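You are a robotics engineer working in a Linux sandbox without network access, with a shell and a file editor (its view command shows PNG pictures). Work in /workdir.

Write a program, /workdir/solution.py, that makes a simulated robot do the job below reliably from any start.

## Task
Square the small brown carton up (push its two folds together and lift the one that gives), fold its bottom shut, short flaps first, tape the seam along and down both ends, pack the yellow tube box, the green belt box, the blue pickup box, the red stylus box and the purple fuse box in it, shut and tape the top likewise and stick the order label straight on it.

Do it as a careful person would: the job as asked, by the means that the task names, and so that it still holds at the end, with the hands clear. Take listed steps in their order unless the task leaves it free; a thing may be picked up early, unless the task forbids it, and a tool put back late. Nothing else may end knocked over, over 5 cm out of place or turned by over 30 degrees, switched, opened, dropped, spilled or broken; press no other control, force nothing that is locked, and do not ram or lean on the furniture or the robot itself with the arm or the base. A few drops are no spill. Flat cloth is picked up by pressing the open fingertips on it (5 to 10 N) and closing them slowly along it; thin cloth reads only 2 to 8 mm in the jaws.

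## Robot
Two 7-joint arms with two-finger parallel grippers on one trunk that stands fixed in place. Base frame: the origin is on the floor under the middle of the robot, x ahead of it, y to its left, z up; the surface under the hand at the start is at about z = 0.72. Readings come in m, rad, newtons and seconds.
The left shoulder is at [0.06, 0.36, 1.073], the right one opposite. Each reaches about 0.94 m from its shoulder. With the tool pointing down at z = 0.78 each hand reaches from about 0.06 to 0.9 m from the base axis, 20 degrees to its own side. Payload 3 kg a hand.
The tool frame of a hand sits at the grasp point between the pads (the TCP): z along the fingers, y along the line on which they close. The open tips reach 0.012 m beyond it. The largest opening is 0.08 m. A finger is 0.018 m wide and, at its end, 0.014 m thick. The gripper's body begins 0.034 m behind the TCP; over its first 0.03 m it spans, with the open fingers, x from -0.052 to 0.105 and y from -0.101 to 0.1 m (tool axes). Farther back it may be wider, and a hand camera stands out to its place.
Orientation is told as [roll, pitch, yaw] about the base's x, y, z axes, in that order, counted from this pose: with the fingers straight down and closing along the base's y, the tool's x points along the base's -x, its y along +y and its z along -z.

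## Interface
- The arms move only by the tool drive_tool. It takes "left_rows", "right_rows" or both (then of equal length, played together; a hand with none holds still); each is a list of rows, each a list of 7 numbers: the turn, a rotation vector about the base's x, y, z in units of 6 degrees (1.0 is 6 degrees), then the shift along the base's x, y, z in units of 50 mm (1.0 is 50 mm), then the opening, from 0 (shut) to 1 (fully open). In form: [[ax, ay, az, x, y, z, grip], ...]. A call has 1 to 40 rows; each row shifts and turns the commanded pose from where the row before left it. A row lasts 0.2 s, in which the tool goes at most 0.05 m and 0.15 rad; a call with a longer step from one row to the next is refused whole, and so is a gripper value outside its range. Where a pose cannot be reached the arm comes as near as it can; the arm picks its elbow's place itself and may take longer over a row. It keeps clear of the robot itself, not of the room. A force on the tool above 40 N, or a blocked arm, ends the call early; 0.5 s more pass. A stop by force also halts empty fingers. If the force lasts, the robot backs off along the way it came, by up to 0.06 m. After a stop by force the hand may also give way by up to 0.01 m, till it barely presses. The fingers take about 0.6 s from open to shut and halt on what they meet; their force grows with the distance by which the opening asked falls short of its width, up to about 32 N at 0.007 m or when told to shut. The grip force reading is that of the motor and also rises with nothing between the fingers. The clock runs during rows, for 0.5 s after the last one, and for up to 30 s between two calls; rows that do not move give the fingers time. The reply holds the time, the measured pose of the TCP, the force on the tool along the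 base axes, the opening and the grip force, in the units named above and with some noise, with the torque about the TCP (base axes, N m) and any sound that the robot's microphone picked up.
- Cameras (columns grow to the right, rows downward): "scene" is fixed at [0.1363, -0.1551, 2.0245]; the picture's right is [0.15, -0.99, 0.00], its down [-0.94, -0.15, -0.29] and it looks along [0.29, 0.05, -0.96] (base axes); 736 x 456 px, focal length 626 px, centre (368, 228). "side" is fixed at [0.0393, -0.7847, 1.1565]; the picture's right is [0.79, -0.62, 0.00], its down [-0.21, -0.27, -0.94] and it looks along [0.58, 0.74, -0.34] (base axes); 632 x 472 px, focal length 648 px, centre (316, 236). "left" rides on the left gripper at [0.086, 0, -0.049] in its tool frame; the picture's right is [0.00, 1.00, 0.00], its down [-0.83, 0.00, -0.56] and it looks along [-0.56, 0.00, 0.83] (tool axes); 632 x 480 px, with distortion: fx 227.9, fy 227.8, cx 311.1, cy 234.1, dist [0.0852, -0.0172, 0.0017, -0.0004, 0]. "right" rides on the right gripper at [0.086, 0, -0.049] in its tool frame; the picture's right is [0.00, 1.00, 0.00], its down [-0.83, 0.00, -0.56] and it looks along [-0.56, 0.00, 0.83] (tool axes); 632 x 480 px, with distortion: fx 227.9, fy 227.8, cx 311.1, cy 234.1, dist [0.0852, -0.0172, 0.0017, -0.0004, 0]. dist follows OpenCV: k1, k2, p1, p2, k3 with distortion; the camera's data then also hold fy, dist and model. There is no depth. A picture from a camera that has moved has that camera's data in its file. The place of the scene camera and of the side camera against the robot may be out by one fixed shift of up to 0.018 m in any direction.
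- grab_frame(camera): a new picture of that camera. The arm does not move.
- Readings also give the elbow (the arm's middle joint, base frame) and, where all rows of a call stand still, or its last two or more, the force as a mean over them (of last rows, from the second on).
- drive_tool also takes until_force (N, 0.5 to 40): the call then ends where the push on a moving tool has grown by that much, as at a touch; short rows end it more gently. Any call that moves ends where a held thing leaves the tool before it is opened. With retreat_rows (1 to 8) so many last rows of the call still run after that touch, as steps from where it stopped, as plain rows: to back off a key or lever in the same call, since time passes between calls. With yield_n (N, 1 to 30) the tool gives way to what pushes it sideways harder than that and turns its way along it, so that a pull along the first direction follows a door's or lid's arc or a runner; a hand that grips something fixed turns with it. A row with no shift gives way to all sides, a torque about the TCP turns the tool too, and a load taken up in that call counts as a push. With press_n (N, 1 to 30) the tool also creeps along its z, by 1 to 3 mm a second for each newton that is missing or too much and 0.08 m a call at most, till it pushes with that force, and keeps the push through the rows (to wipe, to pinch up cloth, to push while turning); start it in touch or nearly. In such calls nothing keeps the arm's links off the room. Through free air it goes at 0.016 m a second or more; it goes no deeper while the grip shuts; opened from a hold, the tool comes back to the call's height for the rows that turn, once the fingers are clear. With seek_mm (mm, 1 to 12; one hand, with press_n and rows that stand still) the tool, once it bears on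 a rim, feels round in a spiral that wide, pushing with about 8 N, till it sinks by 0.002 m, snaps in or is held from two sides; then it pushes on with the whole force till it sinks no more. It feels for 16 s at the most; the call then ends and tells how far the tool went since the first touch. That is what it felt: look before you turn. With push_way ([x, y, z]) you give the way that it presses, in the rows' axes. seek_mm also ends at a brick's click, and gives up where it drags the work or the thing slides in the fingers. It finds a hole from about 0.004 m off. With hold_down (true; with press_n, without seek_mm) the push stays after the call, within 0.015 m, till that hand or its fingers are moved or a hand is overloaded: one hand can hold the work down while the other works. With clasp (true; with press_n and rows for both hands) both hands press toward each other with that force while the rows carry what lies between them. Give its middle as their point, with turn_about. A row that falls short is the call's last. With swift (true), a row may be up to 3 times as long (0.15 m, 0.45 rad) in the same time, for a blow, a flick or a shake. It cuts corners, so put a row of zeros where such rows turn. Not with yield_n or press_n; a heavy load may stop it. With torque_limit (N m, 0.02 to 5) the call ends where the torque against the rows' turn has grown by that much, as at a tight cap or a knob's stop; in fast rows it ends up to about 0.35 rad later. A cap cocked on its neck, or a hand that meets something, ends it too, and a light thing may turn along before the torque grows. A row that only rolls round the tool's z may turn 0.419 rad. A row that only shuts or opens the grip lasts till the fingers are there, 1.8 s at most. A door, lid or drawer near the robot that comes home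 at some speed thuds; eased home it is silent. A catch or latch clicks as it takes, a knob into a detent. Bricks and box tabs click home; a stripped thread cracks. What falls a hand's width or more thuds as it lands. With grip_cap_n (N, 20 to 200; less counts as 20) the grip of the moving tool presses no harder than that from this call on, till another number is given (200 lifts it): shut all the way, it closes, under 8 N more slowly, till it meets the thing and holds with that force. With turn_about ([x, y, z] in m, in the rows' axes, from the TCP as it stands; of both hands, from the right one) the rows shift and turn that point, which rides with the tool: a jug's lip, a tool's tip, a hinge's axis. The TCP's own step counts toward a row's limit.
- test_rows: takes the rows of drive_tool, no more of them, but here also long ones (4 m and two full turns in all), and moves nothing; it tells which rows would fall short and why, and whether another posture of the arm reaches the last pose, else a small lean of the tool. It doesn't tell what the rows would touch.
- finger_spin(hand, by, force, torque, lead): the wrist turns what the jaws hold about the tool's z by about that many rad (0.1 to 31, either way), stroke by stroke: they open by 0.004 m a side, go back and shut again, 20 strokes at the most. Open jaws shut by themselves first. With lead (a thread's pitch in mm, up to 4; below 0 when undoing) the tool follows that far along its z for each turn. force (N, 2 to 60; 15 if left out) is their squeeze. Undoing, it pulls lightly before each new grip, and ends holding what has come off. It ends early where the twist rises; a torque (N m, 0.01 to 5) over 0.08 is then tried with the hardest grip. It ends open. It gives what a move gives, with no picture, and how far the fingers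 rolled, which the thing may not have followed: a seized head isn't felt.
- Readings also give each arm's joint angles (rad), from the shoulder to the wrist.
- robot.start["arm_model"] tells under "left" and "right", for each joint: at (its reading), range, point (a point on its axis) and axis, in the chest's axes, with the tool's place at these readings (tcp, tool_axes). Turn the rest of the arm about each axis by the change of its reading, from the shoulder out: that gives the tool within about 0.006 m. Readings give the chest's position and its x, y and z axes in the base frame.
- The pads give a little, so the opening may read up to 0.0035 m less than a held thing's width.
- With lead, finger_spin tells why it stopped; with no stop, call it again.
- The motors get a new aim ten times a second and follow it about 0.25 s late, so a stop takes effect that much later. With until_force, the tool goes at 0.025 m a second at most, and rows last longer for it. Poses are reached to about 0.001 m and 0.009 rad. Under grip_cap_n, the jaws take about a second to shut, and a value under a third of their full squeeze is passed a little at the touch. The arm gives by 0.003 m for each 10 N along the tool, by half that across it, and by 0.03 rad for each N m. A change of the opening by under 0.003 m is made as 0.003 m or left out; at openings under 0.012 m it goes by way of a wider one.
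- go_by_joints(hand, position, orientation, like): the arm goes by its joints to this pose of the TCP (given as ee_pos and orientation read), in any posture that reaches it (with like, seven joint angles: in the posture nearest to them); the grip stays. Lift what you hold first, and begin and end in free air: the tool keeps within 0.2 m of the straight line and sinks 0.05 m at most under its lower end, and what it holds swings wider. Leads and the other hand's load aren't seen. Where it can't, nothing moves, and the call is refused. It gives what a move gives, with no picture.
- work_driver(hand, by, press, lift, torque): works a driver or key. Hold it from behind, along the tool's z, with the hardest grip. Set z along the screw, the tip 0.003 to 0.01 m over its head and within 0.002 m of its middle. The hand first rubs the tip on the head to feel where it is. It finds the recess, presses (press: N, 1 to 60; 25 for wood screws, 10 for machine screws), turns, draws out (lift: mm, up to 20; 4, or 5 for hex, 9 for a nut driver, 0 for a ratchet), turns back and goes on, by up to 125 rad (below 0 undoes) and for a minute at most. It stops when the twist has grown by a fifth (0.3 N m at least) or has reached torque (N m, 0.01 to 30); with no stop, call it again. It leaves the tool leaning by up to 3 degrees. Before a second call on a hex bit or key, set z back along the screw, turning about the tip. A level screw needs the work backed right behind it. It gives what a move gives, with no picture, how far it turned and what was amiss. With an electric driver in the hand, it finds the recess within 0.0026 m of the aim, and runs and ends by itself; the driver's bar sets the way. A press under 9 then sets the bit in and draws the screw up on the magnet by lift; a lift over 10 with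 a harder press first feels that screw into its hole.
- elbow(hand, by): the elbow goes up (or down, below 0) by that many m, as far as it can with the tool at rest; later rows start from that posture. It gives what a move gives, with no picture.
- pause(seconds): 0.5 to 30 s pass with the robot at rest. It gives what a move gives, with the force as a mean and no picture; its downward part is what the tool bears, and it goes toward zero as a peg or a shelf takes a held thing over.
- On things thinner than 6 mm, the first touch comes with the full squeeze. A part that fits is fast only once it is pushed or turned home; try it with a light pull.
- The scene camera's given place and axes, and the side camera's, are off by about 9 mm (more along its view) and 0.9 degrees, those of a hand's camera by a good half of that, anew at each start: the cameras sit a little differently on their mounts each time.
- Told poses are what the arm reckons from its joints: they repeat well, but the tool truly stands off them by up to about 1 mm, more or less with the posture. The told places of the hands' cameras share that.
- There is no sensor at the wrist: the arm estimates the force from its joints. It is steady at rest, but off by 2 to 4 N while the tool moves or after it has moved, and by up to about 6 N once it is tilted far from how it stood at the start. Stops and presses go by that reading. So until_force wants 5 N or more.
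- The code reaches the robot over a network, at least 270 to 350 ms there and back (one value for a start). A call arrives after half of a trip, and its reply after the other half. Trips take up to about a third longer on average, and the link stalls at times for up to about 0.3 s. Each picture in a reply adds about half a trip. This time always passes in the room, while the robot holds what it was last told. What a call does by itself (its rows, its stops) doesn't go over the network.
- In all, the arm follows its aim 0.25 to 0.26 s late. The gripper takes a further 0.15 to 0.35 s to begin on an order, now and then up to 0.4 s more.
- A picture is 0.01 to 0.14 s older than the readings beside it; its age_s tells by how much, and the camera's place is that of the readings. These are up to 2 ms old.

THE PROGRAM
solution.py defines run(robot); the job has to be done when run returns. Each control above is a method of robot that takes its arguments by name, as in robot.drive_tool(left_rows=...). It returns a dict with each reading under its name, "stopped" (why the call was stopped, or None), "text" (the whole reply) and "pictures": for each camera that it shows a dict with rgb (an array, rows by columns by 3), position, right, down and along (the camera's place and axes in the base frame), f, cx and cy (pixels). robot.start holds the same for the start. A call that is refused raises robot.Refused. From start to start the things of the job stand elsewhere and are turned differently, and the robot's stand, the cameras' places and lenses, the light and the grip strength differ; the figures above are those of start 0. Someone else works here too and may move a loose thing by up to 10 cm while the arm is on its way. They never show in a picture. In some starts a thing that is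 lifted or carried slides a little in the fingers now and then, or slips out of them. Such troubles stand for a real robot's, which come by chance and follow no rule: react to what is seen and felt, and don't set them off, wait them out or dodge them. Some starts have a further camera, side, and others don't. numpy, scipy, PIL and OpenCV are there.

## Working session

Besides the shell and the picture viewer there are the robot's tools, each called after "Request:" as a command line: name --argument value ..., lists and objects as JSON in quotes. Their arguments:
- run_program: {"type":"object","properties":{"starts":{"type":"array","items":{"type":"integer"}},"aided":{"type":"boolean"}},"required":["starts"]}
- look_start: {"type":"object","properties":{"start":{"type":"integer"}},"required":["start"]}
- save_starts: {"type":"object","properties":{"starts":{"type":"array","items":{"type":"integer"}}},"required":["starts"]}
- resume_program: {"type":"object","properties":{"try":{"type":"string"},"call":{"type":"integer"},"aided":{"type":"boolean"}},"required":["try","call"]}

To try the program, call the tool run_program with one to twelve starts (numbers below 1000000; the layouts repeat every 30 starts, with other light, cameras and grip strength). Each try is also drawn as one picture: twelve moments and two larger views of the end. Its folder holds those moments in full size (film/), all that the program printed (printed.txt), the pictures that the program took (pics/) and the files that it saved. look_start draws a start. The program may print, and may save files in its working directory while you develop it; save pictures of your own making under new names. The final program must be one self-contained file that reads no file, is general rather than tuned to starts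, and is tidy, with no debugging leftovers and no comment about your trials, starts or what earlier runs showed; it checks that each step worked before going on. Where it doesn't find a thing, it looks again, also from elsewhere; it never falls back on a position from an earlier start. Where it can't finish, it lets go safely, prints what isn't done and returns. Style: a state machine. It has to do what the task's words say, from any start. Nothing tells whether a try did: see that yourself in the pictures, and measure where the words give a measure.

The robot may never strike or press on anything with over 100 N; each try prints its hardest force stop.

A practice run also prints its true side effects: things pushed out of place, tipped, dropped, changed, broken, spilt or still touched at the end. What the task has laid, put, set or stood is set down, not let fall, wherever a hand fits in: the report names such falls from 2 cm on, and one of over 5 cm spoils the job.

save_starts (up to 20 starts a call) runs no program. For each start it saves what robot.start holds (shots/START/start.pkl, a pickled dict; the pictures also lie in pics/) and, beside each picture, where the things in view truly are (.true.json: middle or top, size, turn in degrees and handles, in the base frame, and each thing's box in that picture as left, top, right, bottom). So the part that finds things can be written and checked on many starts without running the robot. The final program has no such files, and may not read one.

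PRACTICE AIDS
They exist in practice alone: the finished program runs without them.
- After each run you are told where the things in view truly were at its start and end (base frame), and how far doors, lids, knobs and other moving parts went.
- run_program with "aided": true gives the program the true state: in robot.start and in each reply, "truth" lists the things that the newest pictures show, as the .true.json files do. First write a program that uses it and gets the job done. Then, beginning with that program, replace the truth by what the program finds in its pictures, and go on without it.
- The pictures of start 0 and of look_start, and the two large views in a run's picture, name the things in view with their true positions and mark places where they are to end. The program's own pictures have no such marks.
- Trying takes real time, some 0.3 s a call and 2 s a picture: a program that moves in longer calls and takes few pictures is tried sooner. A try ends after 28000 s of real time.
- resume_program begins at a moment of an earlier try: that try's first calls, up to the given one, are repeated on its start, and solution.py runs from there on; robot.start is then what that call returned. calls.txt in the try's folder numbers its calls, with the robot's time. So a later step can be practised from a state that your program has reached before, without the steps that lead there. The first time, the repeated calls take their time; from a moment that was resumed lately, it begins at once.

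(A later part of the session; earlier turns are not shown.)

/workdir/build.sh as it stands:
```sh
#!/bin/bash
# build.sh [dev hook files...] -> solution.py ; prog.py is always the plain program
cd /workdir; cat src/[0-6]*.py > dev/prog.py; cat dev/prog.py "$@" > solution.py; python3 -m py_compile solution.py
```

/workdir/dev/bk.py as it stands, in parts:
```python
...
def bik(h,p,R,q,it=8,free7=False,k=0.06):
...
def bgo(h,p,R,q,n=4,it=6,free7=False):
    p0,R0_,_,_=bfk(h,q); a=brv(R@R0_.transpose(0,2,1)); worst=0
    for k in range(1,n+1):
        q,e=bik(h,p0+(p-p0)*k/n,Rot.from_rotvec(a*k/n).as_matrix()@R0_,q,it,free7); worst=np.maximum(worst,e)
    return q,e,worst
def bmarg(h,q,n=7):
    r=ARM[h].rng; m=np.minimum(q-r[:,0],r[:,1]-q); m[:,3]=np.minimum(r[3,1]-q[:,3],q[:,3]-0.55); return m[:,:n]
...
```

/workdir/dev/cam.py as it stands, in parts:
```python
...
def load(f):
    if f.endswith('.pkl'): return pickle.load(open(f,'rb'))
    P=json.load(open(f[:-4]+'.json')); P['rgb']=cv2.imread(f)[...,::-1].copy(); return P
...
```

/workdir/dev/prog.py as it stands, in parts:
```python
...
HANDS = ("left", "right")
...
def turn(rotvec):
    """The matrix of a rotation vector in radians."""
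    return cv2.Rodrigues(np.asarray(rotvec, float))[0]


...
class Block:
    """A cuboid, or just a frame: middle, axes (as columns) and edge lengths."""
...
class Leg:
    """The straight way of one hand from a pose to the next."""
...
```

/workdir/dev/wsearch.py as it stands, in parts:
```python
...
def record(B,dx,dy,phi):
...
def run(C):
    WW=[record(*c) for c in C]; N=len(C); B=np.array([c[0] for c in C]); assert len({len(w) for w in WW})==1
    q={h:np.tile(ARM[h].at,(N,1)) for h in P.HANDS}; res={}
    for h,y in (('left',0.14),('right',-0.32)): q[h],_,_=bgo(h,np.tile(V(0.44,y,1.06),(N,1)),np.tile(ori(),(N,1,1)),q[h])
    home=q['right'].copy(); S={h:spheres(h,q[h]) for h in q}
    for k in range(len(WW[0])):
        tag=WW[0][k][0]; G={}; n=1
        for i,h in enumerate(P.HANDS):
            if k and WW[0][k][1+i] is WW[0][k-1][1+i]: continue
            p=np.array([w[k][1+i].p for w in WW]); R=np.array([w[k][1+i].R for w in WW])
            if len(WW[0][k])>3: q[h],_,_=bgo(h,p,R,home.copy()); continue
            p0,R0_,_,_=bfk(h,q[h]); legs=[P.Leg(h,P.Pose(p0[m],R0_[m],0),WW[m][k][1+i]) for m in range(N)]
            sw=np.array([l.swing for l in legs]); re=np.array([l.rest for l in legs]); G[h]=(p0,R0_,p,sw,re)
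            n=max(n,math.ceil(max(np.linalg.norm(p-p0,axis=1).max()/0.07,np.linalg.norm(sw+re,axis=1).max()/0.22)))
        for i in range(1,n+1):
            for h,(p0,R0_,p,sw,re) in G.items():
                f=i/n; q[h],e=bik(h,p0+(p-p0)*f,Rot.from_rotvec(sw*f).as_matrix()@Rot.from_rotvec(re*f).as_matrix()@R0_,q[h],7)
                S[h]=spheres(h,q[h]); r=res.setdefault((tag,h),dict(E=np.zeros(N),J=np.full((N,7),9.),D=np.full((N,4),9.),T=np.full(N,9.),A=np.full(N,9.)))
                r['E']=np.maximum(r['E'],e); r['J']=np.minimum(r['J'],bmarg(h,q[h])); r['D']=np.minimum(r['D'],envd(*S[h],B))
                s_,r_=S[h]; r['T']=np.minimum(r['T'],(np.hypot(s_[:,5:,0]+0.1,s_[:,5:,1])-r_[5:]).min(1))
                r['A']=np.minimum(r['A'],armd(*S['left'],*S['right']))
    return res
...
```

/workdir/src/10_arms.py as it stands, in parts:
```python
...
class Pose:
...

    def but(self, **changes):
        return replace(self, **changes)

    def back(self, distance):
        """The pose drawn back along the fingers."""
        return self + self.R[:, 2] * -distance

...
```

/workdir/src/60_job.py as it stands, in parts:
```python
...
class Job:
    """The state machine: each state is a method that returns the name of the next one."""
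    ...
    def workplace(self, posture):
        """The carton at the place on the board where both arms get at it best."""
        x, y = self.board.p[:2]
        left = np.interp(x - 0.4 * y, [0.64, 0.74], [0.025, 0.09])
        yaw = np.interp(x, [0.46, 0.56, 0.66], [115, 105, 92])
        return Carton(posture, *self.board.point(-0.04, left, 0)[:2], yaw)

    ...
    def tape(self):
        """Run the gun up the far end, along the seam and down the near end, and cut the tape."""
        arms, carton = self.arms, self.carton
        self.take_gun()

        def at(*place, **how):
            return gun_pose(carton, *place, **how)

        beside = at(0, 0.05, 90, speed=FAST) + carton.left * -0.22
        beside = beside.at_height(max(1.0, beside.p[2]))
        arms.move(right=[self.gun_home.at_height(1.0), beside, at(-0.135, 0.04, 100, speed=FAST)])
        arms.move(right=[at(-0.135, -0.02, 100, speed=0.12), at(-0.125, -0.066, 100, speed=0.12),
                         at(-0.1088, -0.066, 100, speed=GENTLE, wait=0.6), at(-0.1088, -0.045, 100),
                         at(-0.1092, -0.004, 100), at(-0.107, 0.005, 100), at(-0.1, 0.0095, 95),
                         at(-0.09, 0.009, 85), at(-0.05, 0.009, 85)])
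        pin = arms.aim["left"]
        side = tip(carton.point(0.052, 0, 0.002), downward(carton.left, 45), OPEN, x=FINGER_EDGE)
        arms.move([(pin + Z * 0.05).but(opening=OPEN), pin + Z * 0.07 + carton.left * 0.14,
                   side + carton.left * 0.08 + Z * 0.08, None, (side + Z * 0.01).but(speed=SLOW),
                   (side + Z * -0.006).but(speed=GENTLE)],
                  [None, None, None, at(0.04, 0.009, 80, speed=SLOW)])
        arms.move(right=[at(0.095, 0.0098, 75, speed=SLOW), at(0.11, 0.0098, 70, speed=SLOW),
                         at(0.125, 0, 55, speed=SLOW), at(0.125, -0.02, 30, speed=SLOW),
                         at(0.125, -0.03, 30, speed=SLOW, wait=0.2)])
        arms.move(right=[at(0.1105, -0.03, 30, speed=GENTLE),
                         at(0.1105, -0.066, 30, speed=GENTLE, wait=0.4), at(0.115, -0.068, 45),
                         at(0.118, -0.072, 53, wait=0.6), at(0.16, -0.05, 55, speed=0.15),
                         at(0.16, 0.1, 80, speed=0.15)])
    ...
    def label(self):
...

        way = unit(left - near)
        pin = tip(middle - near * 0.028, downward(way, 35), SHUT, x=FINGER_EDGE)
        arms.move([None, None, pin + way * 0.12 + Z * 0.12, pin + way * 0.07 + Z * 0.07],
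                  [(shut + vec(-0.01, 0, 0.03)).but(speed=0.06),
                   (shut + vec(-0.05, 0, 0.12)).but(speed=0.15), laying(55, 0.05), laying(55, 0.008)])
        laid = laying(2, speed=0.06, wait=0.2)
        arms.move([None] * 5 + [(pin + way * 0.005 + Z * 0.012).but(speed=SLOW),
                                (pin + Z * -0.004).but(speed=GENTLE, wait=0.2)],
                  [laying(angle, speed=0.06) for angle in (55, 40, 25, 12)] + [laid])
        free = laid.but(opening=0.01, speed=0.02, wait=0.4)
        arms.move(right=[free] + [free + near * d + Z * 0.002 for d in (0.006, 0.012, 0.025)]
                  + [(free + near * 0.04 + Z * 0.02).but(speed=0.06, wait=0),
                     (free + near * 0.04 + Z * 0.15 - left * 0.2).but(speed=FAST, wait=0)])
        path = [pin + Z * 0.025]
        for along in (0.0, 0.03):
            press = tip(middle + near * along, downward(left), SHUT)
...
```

```bash
cd /workdir && python3 - <<'E'
s=open('src/10_arms.py').read()
s=s.replace("""    def but(self, **changes):""","""    def __sub__(self, shift):
        return replace(self, p=self.p - shift)

    def but(self, **changes):""")
s=s.replace("return self + self.R[:, 2] * -distance","return self - self.R[:, 2] * distance")
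open('src/10_arms.py','w').write(s)
s=open('src/60_job.py').read()
s=s.replace("+ Z * -0.006","- Z * 0.006").replace("+ Z * -0.004","- Z * 0.004").replace("+ carton.left * -0.22","- carton.left * 0.22")
open('src/60_job.py','w').write(s)
E
./build.sh; export OMP_NUM_THREADS=1 OPENBLAS_NUM_THREADS=1; time (./k dev/wsearch.py 0 & ./k dev/wsearch.py 1; wait)
cat > dev/wshow.py <<'E'
import pickle,numpy as np,sys
C=[];R={}
for p in (0,1):
    c,r=pickle.load(open(f'/tmp/ws{p}.pkl','rb')); C+=c
    for k,v in r.items():
        for n,a in v.items(): R.setdefault(k,{}).setdefault(n,[]).append(a)
R={k:{n:np.concatenate(a) for n,a in v.items()} for k,v in R.items()}
def worst(i):
    E=max((v['E'][i],k) for k,v in R.items()); J=min((v['J'][i].min(),k,v['J'][i].argmin()+1) for k,v in R.items())
    D=[min((v['D'][i][d],k) for k,v in R.items()) for d in (0,1,3)]; T=min((v['T'][i],k) for k,v in R.items()); A=min((v['A'][i],k) for k,v in R.items())
    return E,J,D,T,A
f=lambda k:k[0][:7]+k[0][-1]+'.'+k[1][0]
if __name__=='__main__':
  for B in sorted({c[0] for c in C}):
    rows=[]
    for i,c in enumerate(C):
        if c[0]!=B: continue
        E,J,D,T,A=worst(i); cost=max(0,E[0]-0.002)*100-min(J[0],0.2)-10*min(0.01,D[1][0])-10*min(0.01,D[2][0])
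        rows.append((cost,f"  {c[1:]} E{E[0]*1000:.0f} {f(E[1])} J{J[0]:.2f}j{J[2]} {f(J[1])} board{D[0][0]*1000:.0f} feed{D[1][0]*1000:.0f} {f(D[1][1])} leaf{D[2][0]*1000:.0f} {f(D[2][1])} T{T[0]:.2f} {f(T[1])} A{A[0]*1000:.0f} {f(A[1])}"))
    print(B); print('\n'.join(r for _,r in sorted(rows)[:int(sys.argv[1])]))
E
./k dev/wshow.py 4
```

```text
(0.46, -0.2)
  (-0.055, 0.025, 100) E396 labelTT.r J0.00j6 inspectT.r board7 feed2 tapee.r leaf36 tapeTT.r T0.10 tip_over.l A-2 fold_loT.l
  (-0.055, 0.06, 110) E396 labelTT.r J0.00j5 inspectT.r board7 feed2 tapee.r leaf30 tapeTT.r T0.12 tip_over.l A-2 fold_loT.l
  (-0.03, 0.025, 100) E396 labelTT.r J0.00j6 inspectT.r board7 feed2 tapee.r leaf15 tapeTT.r T0.12 tip_over.l A-2 fold_loT.l
  (-0.03, 0.06, 100) E396 labelTT.r J0.00j5 inspectT.r board7 feed2 tapee.r leaf15 tapeTT.r T0.09 tapee.r A-2 fold_loT.l
(0.46, -0.1)
  (-0.03, 0.1, 100) E398 labelTT.r J0.00j6 inspectT.r board7 feed2 tapee.r leaf15 tapeTT.r T-0.04 standd.l A-2 fold_loT.l
  (-0.03, 0.1, 90) E398 labelTT.r J0.00j1 labelTT.r board7 feed2 tapee.r leaf27 tapeTT.r T-0.04 standd.l A-2 fold_loT.l
  (-0.055, 0.1, 90) E398 labelTT.r J0.00j1 inspectT.r board7 feed2 tapee.r leaf48 tapeTT.r T-0.04 standd.l A-2 fold_loT.l
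  (-0.055, 0.1, 120) E398 labelTT.r J0.00j4 labelTT.r board7 feed-25 fold_loT.r leaf16 tapeTT.r T-0.06 tip_over.l A-2 fold_loT.l
(0.46, 0)
  (-0.055, 0.06, 90) E188 labelTT.r J0.00j4 inspectT.l board17 feed2 tapee.r leaf48 tapeTT.r T0.01 tip_over.l A-2 fold_loT.l
  (-0.03, 0.025, 90) E188 labelTT.r J0.00j4 labelTT.r board17 feed2 tapee.r leaf27 tapeTT.r T-0.00 tip_over.l A-2 fold_loT.l
  (-0.055, 0.025, 90) E188 labelTT.r J0.00j4 labelTT.r board17 feed2 tapee.r leaf48 tapeTT.r T-0.00 tip_over.l A-2 fold_loT.l
  (-0.03, 0.1, 90) E188 labelTT.r J0.00j4 inspectT.l board17 feed2 tapee.r leaf27 tapeTT.r T0.00 labelTT.r A-2 fold_loT.l
(0.51, -0.2)
  (-0.055, 0.06, 100) E365 labelTT.r J0.00j5 inspectT.r board-3 feed2 tapee.r leaf36 tapeTT.r T0.13 tip_over.l A-2 fold_loT.l
  (-0.055, 0.025, 100) E365 labelTT.r J0.00j5 inspectT.r board-3 feed2 tapee.r leaf36 tapeTT.r T0.14 tip_over.l A-2 fold_loT.l
  (-0.055, 0.1, 110) E365 labelTT.r J0.00j5 inspectT.r board-3 feed2 tapee.r leaf30 tapeTT.r T0.13 tip_over.l A-2 fold_loT.l
  (-0.055, 0.06, 110) E365 labelTT.r J0.00j5 inspectT.r board-3 feed2 tapee.r leaf30 tapeTT.r T0.15 tip_over.l A-2 fold_loT.l
(0.51, -0.1)
  (-0.055, 0.06, 100) E334 labelTT.r J0.00j4 labelTT.r board9 feed2 tapee.r leaf36 tapeTT.r T0.11 tip_over.l A-2 fold_loT.l
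  (-0.055, 0.1, 100) E334 labelTT.r J0.00j4 labelTT.r board9 feed2 tapee.r leaf36 tapeTT.r T-0.02 tip_over.l A-2 fold_loT.l
  (-0.03, 0.1, 100) E334 labelTT.r J0.00j4 labelTT.r board9 feed2 tapee.r leaf15 tapeTT.r T0.13 tapee.r A-2 fold_loT.l
  (-0.03, 0.06, 90) E334 labelTT.r J0.00j4 labelTT.r board9 feed2 tapee.r leaf27 tapeTT.r T0.13 tapeTT.r A-2 fold_loT.l
(0.51, 0)
  (-0.055, 0.1, 120) E99 tapeTT.r J-0.19j4 tip_over.r board24 feed-25 fold_loT.r leaf16 tapeTT.r T-0.01 tip_over.l A-2 fold_loT.l
  (-0.03, 0.1, 110) E117 tapeTT.r J-0.18j4 tip_over.r board24 feed-15 fold_loT.r leaf10 tapeTT.r T-0.00 tip_over.l A-2 fold_loT.l
  (-0.03, 0.025, 100) E146 tapeTT.r J-0.08j4 tip_over.r board24 feed2 tapee.r leaf15 tapeTT.r T-0.01 tip_over.l A-2 fold_loT.l
  (-0.055, 0.06, 100) E147 tapeTT.r J-0.08j4 tip_over.r board24 feed2 tapee.r leaf36 tapeTT.r T0.00 tip_over.l A-2 fold_loT.l
(0.56, -0.2)
  (-0.03, 0.1, 80) E191 labelTT.r J0.00j5 labelTT.r board24 feed2 tapee.r leaf41 tapeTT.r T0.10 labelTT.r A-2 fold_loT.l
  (-0.055, 0.1, 90) E194 tapee.r J0.00j5 labelTT.r board24 feed2 tapee.r leaf48 tapeTT.r T0.10 labelTT.r A-2 fold_loT.l
  (-0.03, 0.1, 90) E195 labelTT.r J0.00j5 labelTT.r board24 feed2 tapee.r leaf27 tapeTT.r T0.12 labelTT.r A-2 fold_loT.l
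  (-0.055, 0.1, 100) E198 labelTT.r J0.00j5 labelTT.r board24 feed2 tapee.r leaf36 tapeTT.r T0.07 labelTT.r A-2 fold_loT.l
(0.56, -0.1)
  (-0.03, 0.06, 80) E42 tapeTT.r J0.00j5 labelTT.r board24 feed2 tapee.r leaf41 tapeTT.r T0.15 tapeTT.r A-2 fold_loT.l
  (-0.03, 0.06, 120) E59 tapeTT.l J-0.16j4 tip_over.r board24 feed-28 fold_loT.r leaf-4 tapeTT.r T0.21 tip_over.l A-2 fold_loT.l
  (-0.055, 0.025, 120) E73 tapee.r J0.00j5 labelTT.r board24 feed-28 fold_loT.r leaf16 tapeTT.r T0.19 tapeTT.l A-2 fold_loT.l
  (-0.055, 0.06, 80) E78 tapee.r J0.00j5 labelTT.r board24 feed2 tapee.r leaf62 tapeTT.r T0.15 tapeTT.r A-2 fold_loT.l
(0.56, 0)
  (-0.03, 0.025, 110) E101 tapeTT.r J-0.18j4 tip_over.r board24 feed-15 fold_loT.r leaf10 tapeTT.r T0.00 standd.l A-2 fold_loT.l
  (-0.055, 0.1, 120) E106 tip_over.r J-0.21j4 tip_over.r board24 feed-25 fold_loT.r leaf27 tapeTT.r T-0.02 tip_over.l A-2 fold_loT.l
  (-0.03, 0.06, 110) E108 tapeTT.r J-0.19j4 tip_over.r board24 feed-15 fold_loT.r leaf10 tapeTT.r T-0.01 tip_over.l A-2 fold_loT.l
  (-0.055, 0.1, 110) E110 tapeTT.r J-0.22j4 tip_over.r board24 feed2 tapee.r leaf30 tapeTT.r T-0.00 tip_over.l A-2 fold_loT.l
(0.61, -0.2)
  (-0.055, 0.06, 90) E226 labelTT.r J0.00j1 inspectT.r board-6 feed2 tapee.r leaf48 tapeTT.r T0.21 standd.l A-2 fold_loT.l
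  (-0.055, 0.06, 100) E226 labelTT.r J-0.05j4 tip_over.r board-6 feed2 tapee.r leaf36 tapeTT.r T0.21 standd.l A-2 fold_loT.l
  (-0.055, 0.1, 90) E226 labelTT.r J-0.07j4 tip_over.r board-6 feed2 tapee.r leaf48 tapeTT.r T0.14 labelTT.r A-2 fold_loT.l
  (-0.055, 0.06, 110) E226 labelTT.r J-0.08j4 tip_over.r board-6 feed2 tapee.r leaf30 tapeTT.r T0.18 inspectT.l A-2 fold_loT.l
(0.61, -0.1)
  (-0.055, 0.025, 120) E44 tapee.r J-0.18j4 tip_over.r board24 feed-28 fold_loT.r leaf20 tapeTT.r T0.21 tip_over.l A-2 fold_loT.l
  (-0.03, 0.06, 120) E84 tip_over.r J-0.22j4 tapee.r board24 feed-28 fold_loT.r leaf25 tapeTT.r T0.22 tip_over.l A-2 fold_loT.l
  (-0.03, 0.1, 110) E100 tip_over.r J-0.19j4 tapeTT.r board24 feed-15 fold_loT.r leaf17 tapeTT.r T0.23 tip_over.l A-2 fold_loT.l
  (-0.03, 0.1, 100) E112 tapeTT.r J-0.19j4 tip_over.r board24 feed2 tapee.r leaf15 tapeTT.r T0.23 tip_over.l A-2 fold_loT.l
(0.61, 0)
  (-0.055, 0.025, 110) E91 tip_over.r J-0.19j4 tip_over.r board24 feed2 tapee.r leaf30 tapeTT.r T0.22 tip_over.l A-2 fold_loT.l
  (-0.055, 0.1, 90) E95 tip_over.r J-0.17j4 tip_over.r board24 feed2 tapee.r leaf48 tapeTT.r T0.15 tapeTT.r A-2 fold_loT.l
  (-0.03, 0.06, 90) E98 tip_over.r J-0.18j4 tip_over.r board24 feed2 tapee.r leaf27 tapeTT.r T0.17 tapeTT.r A-2 fold_loT.l
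  (-0.03, 0.025, 90) E112 tapeTT.r J-0.18j4 tip_over.r board24 feed2 tapee.r leaf27 tapeTT.r T0.15 tapee.r A-2 fold_loT.l
(0.66, -0.2)
  (-0.03, 0.06, 100) E167 labelTT.r J-0.19j4 fold_sht.l board-2 feed2 tapee.r leaf18 tapeTT.r T0.22 standd.l A-2 fold_loT.l
  (-0.055, 0.1, 100) E167 labelTT.r J-0.19j4 tip_over.r board-2 feed2 tapee.r leaf36 tapeTT.r T0.17 labelTT.r A-2 fold_loT.l
  (-0.03, 0.06, 90) E167 labelTT.r J-0.20j4 fold_shT.l board-2 feed2 tapee.r leaf27 tapeTT.r T0.21 labelTT.r A-2 fold_loT.l
  (-0.03, 0.1, 100) E167 labelTT.r J-0.20j4 tip_over.r board-2 feed2 tapee.r leaf20 tapeTT.r T0.22 standd.l A-2 fold_loT.l
(0.66, -0.1)
  (-0.055, 0.1, 80) E165 labelTT.r J-0.16j4 tip_over.r board-1 feed2 tapee.r leaf62 tapeTT.r T0.15 tapee.r A-2 fold_loT.l
  (-0.03, 0.06, 90) E165 labelTT.r J-0.17j4 tip_over.r board-1 feed2 tapee.r leaf27 tapeTT.r T0.24 labelTT.r A-2 fold_loT.l
  (-0.055, 0.06, 90) E165 labelTT.r J-0.17j4 tip_over.r board-1 feed2 tapee.r leaf48 tapeTT.r T0.20 tapee.r A-2 fold_loT.l
  (-0.055, 0.025, 90) E165 labelTT.r J-0.17j4 tip_over.r board-1 feed2 tapee.r leaf48 tapeTT.r T0.22 tapee.r A-2 fold_loT.l
(0.66, 0)
  (-0.055, 0.06, 80) E95 tip_over.r J-0.18j4 tip_over.r board24 feed2 tapee.r leaf62 tapeTT.r T0.16 tapee.r A-2 fold_loT.l
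  (-0.055, 0.025, 90) E105 tip_over.r J-0.18j4 tip_over.r board24 feed2 tapee.r leaf48 tapeTT.r T0.19 tapeTT.r A-2 fold_loT.l
  (-0.03, 0.025, 90) E131 tip_over.r J-0.14j4 tip_over.r board24 feed2 tapee.r leaf27 tapeTT.r T0.21 tapeTT.r A-2 fold_loT.l
  (-0.03, 0.06, 90) E146 tip_over.r J-0.18j4 tip_over.r board24 feed2 tapee.r leaf28 tapeTT.r T0.20 tapeTT.r A-2 fold_loT.l
real	1m51.877s
user	3m20.902s
sys	0m20.655s
```

```bash
cd /workdir && python3 - <<'E'
s=open('dev/wsearch.py').read()
s=s.replace("""        tag=WW[0][k][0]; G={}; n=1
""","""        tag=WW[0][k][0]; G={}; n=1
        if k and tag!=WW[0][k-1][0]:
            k0=k
            for i,h in enumerate(P.HANDS):
                if WW[0][k-1][0].startswith(('assess','inspect')):
                    q[h],_,_=bgo(h,np.array([w[k-1][1+i].p for w in WW]),np.array([w[k-1][1+i].R for w in WW]),HOME[h].copy(),n=6)
""").replace("home=q['right'].copy();","home=q['right'].copy(); HOME={h:q[h].copy() for h in q}; k0=0;")
s=s.replace("r=res.setdefault((tag,h),","r=res.setdefault((tag,h,k-k0,k),")
s=s[:s.index("if __name__")]
s+='''
def summary(C,res,steps=None,thr=0.12):
    keys=[]
    for k in res:
        if k[:2] not in keys and (not steps or k[0].startswith(steps)): keys.append(k[:2])
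    print(' '*18,' '.join(('%2d,%3d'%(c[0][0]*100,c[0][1]*100)).ljust(9) for c in C))
    for key in keys:
        ks=[k for k in res if k[:2]==key]; o=[]; bad=False
        for i in range(len(C)):
            e=[k for k in ks if res[k]['E'][i]>0.004]
            if e: o.append('X%d@%d'%(min(999,max(res[k]['E'][i] for k in e)*1000),e[0][2])); bad=True
            else:
                j,k=min((res[k]['J'][i].min(),k) for k in ks)
                if j<thr: o.append('j%d %.0f@%d'%(res[k]['J'][i].argmin()+1,j*100,k[2])); bad=True
                else: o.append('.')
        D=[min((res[k]['D'][:,d].min(),k[2]) for k in ks) for d in (0,1,3)]; T=min((res[k]['T'].min(),k[2]) for k in ks); A=min((res[k]['A'].min(),k[2]) for k in ks)
        ex=' '.join('%s%.0f@%d'%(n,d*1000,k) for n,(d,k),t in zip(('bo','fe','le','T','A'),D+[T,A],(0.01,0.012,0.012,0.12,0.02)) if d<t)
        if bad or ex: print((key[0]+'.'+key[1][0]).ljust(18),' '.join(x.ljust(9) for x in o),ex)
BS=[(x,y) for x in(0.46,0.51,0.56,0.61,0.66) for y in(-0.2,-0.1,0) if (x,y) not in((0.46,-0.2),(0.46,0))]
BS.insert(1,(0.46,-0.05))
def nominal(B):
    j=P.Job.__new__(P.Job); j.board=P.Block(V(*B,0.73),np.eye(3)); c=j.workplace('upright'); return (B,c.x-B[0],c.y-B[1],c.yaw)
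if __name__=='__main__':
    C=[nominal(B) for B in BS]; summary(C,run(C))
'''
open('dev/wsearch.py','w').write(s)
E
export OMP_NUM_THREADS=1 OPENBLAS_NUM_THREADS=1; time ./k dev/wsearch.py
```

```text
                   46,-10    46, -5    51,-20    51,-10    51,  0    56,-20    56,-10    56,  0    61,-20    61,-10    61,  0    66,-20    66,-10    66,  0   
stand.l            .         .         .         .         j2 3@2    .         .         X8@2      .         .         .         .         .         .         T-39@3
fold_short.l       .         .         .         .         .         .         .         .         X4@0      .         .         X32@0     .         .         
fold_long.l        .         .         .         .         .         .         .         .         .         .         .         .         .         .         A-2@21
fold_long.r        .         .         .         .         .         .         .         .         .         .         .         .         .         .         A3@24
tape.r             X61@26    X108@26   X65@26    X110@26   X102@26   X110@26   X101@26   X94@26    X95@26    X92@26    X90@26    X86@26    X87@26    X85@26    fe2@3
tape.l             X165@21   X36@19    X10@19    j1 7@22   j4 4@19   .         .         .         .         .         .         .         .         .         
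inspect_tape.l     X999@0    .         .         .         .         .         .         .         .         .         .         .         .         .         T-51@1 A-54@0
inspect_tape.r     .         .         .         .         .         .         .         .         .         .         .         .         .         .         A-52@0
tip_over.l         .         .         .         .         .         .         .         .         .         .         .         .         .         .         T92@2
tip_over.r         .         .         .         .         X765@16   .         j4 6@16   X51@12    X728@16   X44@12    X87@11    X72@11    X785@10   X129@9    bo-9@17 fe-55@17 le-24@17 A7@17
assessT.r          .         .         .         .         X709@0    .         .         .         X665@0    .         .         .         X721@0    .         fe-46@0 le-20@0
spreadT.r          .         .         .         .         .         .         .         .         .         .         .         .         .         .         fe12@13
fold_shortT.l      .         .         .         .         .         .         .         .         .         .         .         X25@0     .         .         
fold_longT.l       .         .         j6 8@20   .         .         .         .         .         .         .         .         .         .         .         T117@42 A-2@40
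fold_longT.r       .         .         .         .         .         .         .         .         .         .         .         .         .         .         fe-27@2 A3@43
tapeT.r            X163@26   X172@26   X137@26   X151@26   X159@26   X123@26   X142@26   X146@26   X119@26   X142@26   X130@26   X134@26   X126@26   X108@26   fe2@3
tapeT.l            X267@19   X110@19   X5@19     X26@19    X50@19    .         .         .         .         .         .         .         .         .         T109@18
inspect_tapeT.l    X999@0    X955@0    .         .         .         .         .         .         .         .         .         .         .         .         T3@1 A-20@0
inspect_tapeT.r    .         .         .         .         .         .         .         .         .         .         .         .         .         .         A-27@0
labelT.r           X370@1    X279@1    X370@1    X332@1    .         X319@1    X23@1     .         X241@1    X223@1    .         X169@1    X165@1    X84@1     bo-9@4 fe7@5 A1@18
labelT.l           .         .         .         .         .         .         .         .         .         .         .         .         .         .         A2@17
inspect_labelT.r   X304@0    X295@0    X353@0    X320@0    X416@0    .         X373@0    X8@0      .         X588@0    .         .         .         .         
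real	0m7.738s
user	0m7.627s
sys	0m0.063s
```

```bash
cd /workdir && cat > dev/wdet.py <<'E'
import sys
from wsearch import *
def det(c,step,h,lo=0,hi=99):
    W=record(*c); i=1+P.HANDS.index(h); ks=[k for k,w in enumerate(W) if w[0]==step]; k0=ks[0]
    q=ARM[h].at[None].copy(); q,_,_=bgo(h,V(0.44,0.14 if h=='left' else -0.32,1.06)[None],ori()[None],q)
    a=W[k0-1][i]; q,_,_=bgo(h,a.p[None],a.R[None],q,n=6); print(step,h,c)
    for k in ks:
        if k>k0 and k-1 not in ks: break
        b=W[k][i]
        if b is a: continue
        leg=P.Leg(h,a.but(opening=0),b); n=max(1,math.ceil(max(np.linalg.norm(leg.shift)/0.05,np.linalg.norm(leg.swing+leg.rest)/0.15))); E=0; J=np.full(7,9.)
        for f in np.arange(1,n+1)/n:
            q,e=bik(h,(a.p+leg.shift*f)[None],(P.turn(leg.swing*f)@P.turn(leg.rest*f)@a.R)[None],q,7); E=max(E,e[0]); J=np.minimum(J,bmarg(h,q)[0])
        if lo<=k-k0<=hi: print('%2d'%(k-k0),np.round(b.p,3),'z',np.round(b.R[:,2],2),'x',np.round(b.R[:,0],2),'E%.0f j%d %.2f'%(E*1000,J.argmin()+1,J.min()),np.round(q[0],2))
        a=b
if __name__=='__main__':
    for a in sys.argv[1:]:
        x,y,step,h,*r=a.split(','); det(nominal((float(x),float(y))),step,{'l':'left','r':'right'}[h],*map(int,r))
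E
./k dev/wdet.py 0.56,-0.2,tapeT,r 0.46,-0.1,tapeT,l 0.66,0,tip_over,r 0.46,-0.1,labelT,r,0,9 0.66,-0.1,labelT,r,0,9
```

```text
tapeT right ((0.56, -0.2), np.float64(-0.040000000000000036), np.float64(0.025000000000000078), np.float64(105.0))
 0 [ 0.53 -0.5   0.95] z [ 0.  0. -1.] x [-1. -0.  0.] E0 j4 0.63 [ 0.21  0.01 -0.5   2.4   0.01  0.73 -0.29]
 1 [ 0.598 -0.519  0.874] z [ 0.  0. -1.] x [-1.  0.  0.] E0 j4 0.70 [ 0.15  0.37 -0.43  2.18  0.26  0.64 -0.46]
 2 [ 0.598 -0.519  0.794] z [ 0.  0. -1.] x [-1.  0.  0.] E0 j4 0.87 [ 0.08  0.55 -0.34  2.15  0.38  0.5  -0.55]
 3 [ 0.598 -0.519  0.774] z [ 0.  0. -1.] x [-1.  0.  0.] E0 j4 0.90 [ 0.06  0.6  -0.32  2.14  0.4   0.46 -0.56]
 4 [ 0.598 -0.519  0.774] z [ 0.  0. -1.] x [-1.  0.  0.] E0 j4 0.90 [ 0.06  0.6  -0.31  2.14  0.4   0.46 -0.56]
 5 [ 0.598 -0.519  1.   ] z [ 0.  0. -1.] x [-1.  0.  0.] E0 j4 0.86 [ 0.21  0.13 -0.51  2.11  0.08  0.91 -0.35]
 6 [ 0.614 -0.393  1.049] z [-0.26  0.97  0.  ] x [ 0.  0. -1.] E0 j4 0.87 [-0.28  0.62 -0.18  1.62  1.17  2.16 -2.39]
 7 [ 0.717 -0.138  1.03 ] z [-0.26  0.97  0.  ] x [-0.17 -0.04 -0.98] E0 j4 0.86 [-0.02  0.79  0.03  1.41  1.4   1.76 -2.03]
 8 [ 0.717 -0.138  0.97 ] z [-0.26  0.97  0.  ] x [-0.17 -0.04 -0.98] E0 j4 0.82 [-0.02  0.89  0.05  1.37  1.38  1.75 -2.1 ]
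 9 [ 0.707 -0.14   0.924] z [-0.26  0.97  0.  ] x [-0.17 -0.04 -0.98] E0 j2 0.78 [-0.03  0.95  0.05  1.38  1.36  1.73 -2.17]
10 [ 0.692 -0.144  0.924] z [-0.26  0.97  0.  ] x [-0.17 -0.04 -0.98] E0 j2 0.83 [-0.04  0.9   0.05  1.47  1.35  1.73 -2.2 ]
11 [ 0.692 -0.144  0.945] z [-0.26  0.97  0.  ] x [-0.17 -0.04 -0.98] E0 j2 0.87 [-0.05  0.86  0.06  1.49  1.35  1.73 -2.18]
12 [ 0.692 -0.144  0.986] z [-0.26  0.97  0.  ] x [-0.17 -0.04 -0.98] E0 j2 0.94 [-0.06  0.78  0.07  1.52  1.35  1.74 -2.13]
13 [ 0.69  -0.145  0.995] z [-0.26  0.97  0.  ] x [-0.17 -0.04 -0.98] E0 j2 0.97 [-0.06  0.76  0.08  1.53  1.35  1.73 -2.13]
14 [ 0.669 -0.151  1.005] z [-0.26  0.97  0.  ] x [-0.08 -0.02 -1.  ] E0 j2 1.04 [-0.08  0.68  0.08  1.64  1.34  1.74 -2.24]
15 [ 0.629 -0.161  1.01 ] z [-0.26  0.97  0.  ] x [ 0.08  0.02 -1.  ] E0 j2 1.10 [-0.11  0.57  0.09  1.81  1.32  1.74 -2.48]
16 [ 0.59  -0.172  1.01 ] z [-0.26  0.97  0.  ] x [ 0.08  0.02 -1.  ] E0 j4 1.08 [-0.13  0.48  0.09  1.96  1.31  1.74 -2.54]
20 [ 0.488 -0.199  1.011] z [-0.26  0.97  0.  ] x [ 0.17  0.04 -0.98] E0 j4 0.73 [-0.18  0.25  0.07  2.3   1.24  1.76 -2.76]
23 [ 0.42  -0.217  1.012] z [-0.26  0.97  0.  ] x [ 0.25  0.07 -0.97] E0 j4 0.53 [-0.22  0.1   0.04  2.51  1.18  1.78 -2.92]
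24 [ 0.39  -0.225  1.01 ] z [-0.26  0.97  0.  ] x [ 0.33  0.09 -0.94] E0 j4 0.44 [-0.24  0.04  0.03  2.59  1.15  1.79 -3.03]
25 [ 0.331 -0.241  0.986] z [-0.26  0.97  0.  ] x [ 0.55  0.15 -0.82] E0 j7 0.25 [-0.28 -0.   -0.01  2.74  1.05  1.78 -3.4 ]
26 [ 0.27  -0.257  0.919] z [-0.26  0.97  0.  ] x [ 0.84  0.22 -0.5 ] E123 j7 0.00 [-0.43  0.15  0.05  2.83  0.93  1.66 -3.65]
27 [ 0.27  -0.257  0.909] z [-0.26  0.97  0.  ] x [ 0.84  0.22 -0.5 ] E127 j7 0.00 [-0.51  0.19  0.13  2.82  0.93  1.63 -3.65]
28 [ 0.284 -0.254  0.909] z [-0.26  0.97  0.  ] x [ 0.84  0.22 -0.5 ] E119 j7 0.00 [-0.6   0.22  0.24  2.79  0.94  1.61 -3.65]
29 [ 0.284 -0.254  0.873] z [-0.26  0.97  0.  ] x [ 0.84  0.22 -0.5 ] E129 j7 0.00 [-0.74  0.38  0.37  2.75  0.9   1.49 -3.65]
30 [ 0.314 -0.246  0.903] z [-0.26  0.97  0.  ] x [ 0.68  0.18 -0.71] E65 j7 0.00 [-1.09  0.37  0.75  2.73  0.9   1.46 -3.65]
31 [ 0.332 -0.241  0.912] z [-0.26  0.97  0.  ] x [ 0.58  0.16 -0.8 ] E0 j7 0.17 [-1.15  0.39  0.83  2.7   0.91  1.45 -3.48]
32 [ 0.297 -0.25   0.936] z [-0.26  0.97  0.  ] x [ 0.55  0.15 -0.82] E0 j7 0.17 [-1.29  0.2   0.93  2.8   0.92  1.58 -3.48]
33 [ 0.372 -0.23   1.102] z [-0.26  0.97  0.  ] x [ 0.17  0.04 -0.98] E0 j4 0.26 [-1.18 -0.37  0.87  2.62  1.26  2.16 -2.73]
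35 [ 0.614 -0.393  1.049] z [-0.26  0.97  0.  ] x [ 0.  0. -1.] E0 j4 0.55 [-1.03  0.77  0.77  1.67  0.78  1.81 -2.19]
36 [ 0.598 -0.519  1.   ] z [ 0.  0. -1.] x [-1.  0.  0.] E0 j4 0.86 [-0.73  0.13  0.45  2.11 -0.07  0.91 -0.24]
37 [ 0.598 -0.519  0.79 ] z [ 0.  0. -1.] x [-1.  0.  0.] E0 j4 0.86 [-0.6   0.55  0.29  2.15 -0.33  0.48 -0.06]
38 [ 0.598 -0.519  0.776] z [ 0.  0. -1.] x [-1.  0.  0.] E0 j4 0.90 [-0.59  0.58  0.27  2.14 -0.34  0.46 -0.05]
39 [ 0.598 -0.519  0.776] z [ 0.  0. -1.] x [-1.  0.  0.] E0 j4 0.90 [-0.58  0.58  0.27  2.14 -0.34  0.46 -0.05]
40 [ 0.598 -0.519  0.974] z [ 0.  0. -1.] x [-1.  0.  0.] E0 j4 0.86 [-0.69  0.17  0.41  2.14 -0.09  0.85 -0.23]
41 [ 0.558 -0.479  1.054] z [ 0.  0. -1.] x [-1. -0.  0.] E0 j4 0.82 [-0.68 -0.1   0.43  2.22  0.05  1.01 -0.27]
tapeT left ((0.46, -0.1), np.float64(-0.03999999999999998), np.float64(0.024999999999999994), np.float64(115.0))
17 [ 0.355 -0.105  0.878] z [ 0.16  0.07 -0.98] x [-0.89 -0.42 -0.17] E0 j7 0.24 [ 0.86  0.31  0.17  2.22 -0.38  0.63  1.77]
18 [0.296 0.022 0.898] z [ 0.16  0.07 -0.98] x [-0.89 -0.42 -0.17] E0 j7 0.33 [ 0.88 -0.08  0.11  2.69 -0.33  0.53  1.71]
19 [0.363 0.047 0.915] z [ 0.3  -0.64 -0.71] x [-0.3   0.64 -0.71] E284 j5 0.00 [-0.83  0.36  1.55  2.5  -2.86  0.07  2.08]
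21 [ 0.397 -0.026  0.845] z [ 0.3  -0.64 -0.71] x [-0.3   0.64 -0.71] E0 j5 0.04 [-0.49  0.84  1.09  2.34 -2.68  0.27  1.73]
22 [ 0.397 -0.026  0.829] z [ 0.3  -0.64 -0.71] x [-0.3   0.64 -0.71] E0 j5 0.20 [-0.52  0.95  1.08  2.34 -2.66  0.32  1.61]
34 [ 0.389 -0.008  0.885] z [ 0.3  -0.64 -0.71] x [-0.3   0.64 -0.71] E0 j5 0.30 [-0.73  0.9   1.25  2.46 -2.44  0.3   1.41]
35 [0.335 0.106 1.02 ] z [ 0.17 -0.35 -0.92] x [-0.39  0.83 -0.39] E99 j6 0.00 [-2.26  0.18  2.85  2.39 -2.86 -0.58  2.08]
tip_over right ((0.66, 0.0), np.float64(-0.040000000000000036), np.float64(0.03800000000000002), np.float64(92.0))
 1 [ 0.625 -0.112  1.088] z [ 0.  0. -1.] x [-1.   -0.03  0.  ] E0 j4 1.13 [ 0.54  0.2  -0.13  1.77  0.03  1.18  0.36]
 2 [0.7   0.041 0.959] z [ 0.  0. -1.] x [-1.   -0.03  0.  ] E0 j4 0.64 [ 0.61  0.78 -0.07  1.19  0.05  1.17  0.5 ]
 4 [0.7   0.041 0.911] z [ 0.  0. -1.] x [-1.   -0.03  0.  ] E0 j4 0.68 [ 0.61  0.83 -0.07  1.23  0.06  1.08  0.5 ]
 5 [0.7   0.041 0.896] z [ 0.  0. -1.] x [-1.   -0.03  0.  ] E0 j4 0.68 [ 0.61  0.85 -0.07  1.23  0.06  1.06  0.5 ]
 6 [0.708 0.041 0.897] z [ 0.  0. -1.] x [-1.   -0.03  0.  ] E0 j4 0.63 [ 0.6   0.88 -0.07  1.18  0.06  1.09  0.49]
 7 [0.716 0.041 0.898] z [ 0.  0. -1.] x [-1.   -0.03  0.  ] E0 j4 0.57 [ 0.59  0.91 -0.07  1.12  0.06  1.11  0.49]
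 8 [0.728 0.042 0.898] z [-0.03 -0.   -1.  ] x [-1.   -0.03  0.03] E0 j4 0.40 [ 0.57  1.   -0.06  0.95  0.07  1.22  0.48]
 9 [0.742 0.042 0.897] z [-0.12 -0.   -0.99] x [-0.99 -0.03  0.12] E9 j4 -0.08 [ 0.53  1.26 -0.03  0.47  0.08  1.51  0.47]
10 [0.757 0.043 0.894] z [-0.21 -0.01 -0.98] x [-0.98 -0.03  0.21] E43 j4 0.00 [0.49 1.22 0.02 0.55 0.08 1.51 0.46]
11 [0.771 0.043 0.89 ] z [-0.29 -0.01 -0.96] x [-0.96 -0.03  0.29] E76 j4 -0.20 [0.48 1.33 0.05 0.35 0.08 1.63 0.46]
12 [0.782 0.044 0.886] z [-0.36 -0.01 -0.93] x [-0.93 -0.03  0.36] E102 j4 0.00 [0.45 1.23 0.07 0.55 0.08 1.57 0.45]
16 [0.807 0.045 0.933] z [-0.36 -0.01 -0.93] x [-0.93 -0.03  0.36] E130 j4 -0.20 [0.43 1.19 0.1  0.55 0.06 1.6  0.45]
17 [ 0.63  -0.262  1.088] z [-0.02  0.48 -0.87] x [ 0.03 -0.87 -0.48] E803 j4 -0.45 [ 0.27  1.73  0.24  0.1   0.02  2.99 -1.32]
labelT right ((0.46, -0.1), np.float64(-0.03999999999999998), np.float64(0.024999999999999994), np.float64(115.0))
 0 [ 0.44  -0.308  0.97 ] z [ 0.  0. -1.] x [-0. -1.  0.] E0 j4 0.31 [ 0.36 -0.35 -0.24  2.72 -0.12  0.76 -1.35]
 1 [ 0.431 -0.308  0.897] z [ 0.82  0.   -0.57] x [ 0. -1.  0.] E211 j4 0.00 [-1.75 -0.54  2.06  3.04 -0.01 -0.58 -0.98]
 2 [ 0.456 -0.308  0.83 ] z [ 0.82  0.   -0.57] x [ 0. -1.  0.] E358 j4 0.00 [-1.89 -0.85  2.29  3.04  0.04 -0.58 -0.76]
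 3 [ 0.48  -0.308  0.813] z [ 0.82  0.   -0.57] x [ 0. -1.  0.] E372 j6 0.00 [-1.91 -0.94  2.3   2.98  0.03 -0.58 -0.7 ]
 4 [ 0.48  -0.308  0.813] z [ 0.82  0.   -0.57] x [ 0. -1.  0.] E372 j6 0.00 [-1.88 -0.97  2.28  2.98  0.03 -0.58 -0.67]
 5 [ 0.48  -0.308  0.817] z [ 0.82  0.   -0.57] x [ 0. -1.  0.] E369 j6 0.00 [-1.86 -0.98  2.26  2.98  0.02 -0.58 -0.64]
 6 [ 0.48  -0.308  0.821] z [ 0.82  0.   -0.57] x [ 0. -1.  0.] E365 j6 0.00 [-1.84 -0.98  2.23  2.99  0.01 -0.58 -0.63]
 7 [ 0.47  -0.308  0.843] z [ 0.82  0.   -0.57] x [ 0. -1.  0.] E352 j4 0.00 [-1.79 -0.92  2.16  3.04 -0.02 -0.58 -0.65]
 8 [ 0.43  -0.308  0.933] z [ 0.82  0.   -0.57] x [ 0. -1.  0.] E257 j4 0.00 [-1.43 -0.55  1.7   3.04 -0.1  -0.58 -0.91]
 9 [ 0.396 -0.046  0.943] z [ 0.58  0.27 -0.77] x [ 0.42 -0.91  0.  ] E90 j4 0.00 [-0.61 -0.35  1.43  2.87 -0.12 -0.32 -0.95]
labelT right ((0.66, -0.1), np.float64(-0.040000000000000036), np.float64(0.06400000000000004), np.float64(92.0))
 0 [ 0.64  -0.308  0.97 ] z [ 0.  0. -1.] x [-0. -1.  0.] E0 j4 0.98 [ 0.33  0.22 -0.25  2.06  0.07  0.87 -1.53]
 1 [ 0.631 -0.308  0.897] z [ 0.82  0.   -0.57] x [ 0. -1.  0.] E126 j6 0.00 [ 0.48  0.5  -0.36  2.54  0.05 -0.58 -1.37]
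 2 [ 0.656 -0.308  0.83 ] z [ 0.82  0.   -0.57] x [ 0. -1.  0.] E166 j6 0.00 [ 0.44  0.73 -0.33  2.39  0.03 -0.58 -1.3 ]
 3 [ 0.68  -0.308  0.813] z [ 0.82  0.   -0.57] x [ 0. -1.  0.] E149 j6 0.00 [ 0.42  0.81 -0.32  2.28  0.03 -0.58 -1.29]
 4 [ 0.68  -0.308  0.813] z [ 0.82  0.   -0.57] x [ 0. -1.  0.] E149 j6 0.00 [ 0.43  0.81 -0.33  2.28  0.02 -0.58 -1.28]
 5 [ 0.68  -0.308  0.817] z [ 0.82  0.   -0.57] x [ 0. -1.  0.] E146 j6 0.00 [ 0.43  0.8  -0.34  2.29  0.02 -0.58 -1.28]
 6 [ 0.68  -0.308  0.821] z [ 0.82  0.   -0.57] x [ 0. -1.  0.] E143 j6 0.00 [ 0.44  0.79 -0.35  2.29  0.02 -0.58 -1.27]
 7 [ 0.67  -0.308  0.843] z [ 0.82  0.   -0.57] x [ 0. -1.  0.] E138 j6 0.00 [ 0.46  0.72 -0.36  2.36  0.01 -0.58 -1.28]
 8 [ 0.63  -0.308  0.933] z [ 0.82  0.   -0.57] x [ 0. -1.  0.] E117 j6 0.00 [ 0.57  0.4  -0.46  2.57  0.02 -0.58 -1.37]
 9 [ 0.609 -0.     0.943] z [ 0.64  0.02 -0.77] x [ 0.03 -1.    0.  ] E37 j6 0.00 [ 1.68  0.75 -1.02  2.13  0.78  0.11 -1.41]
```

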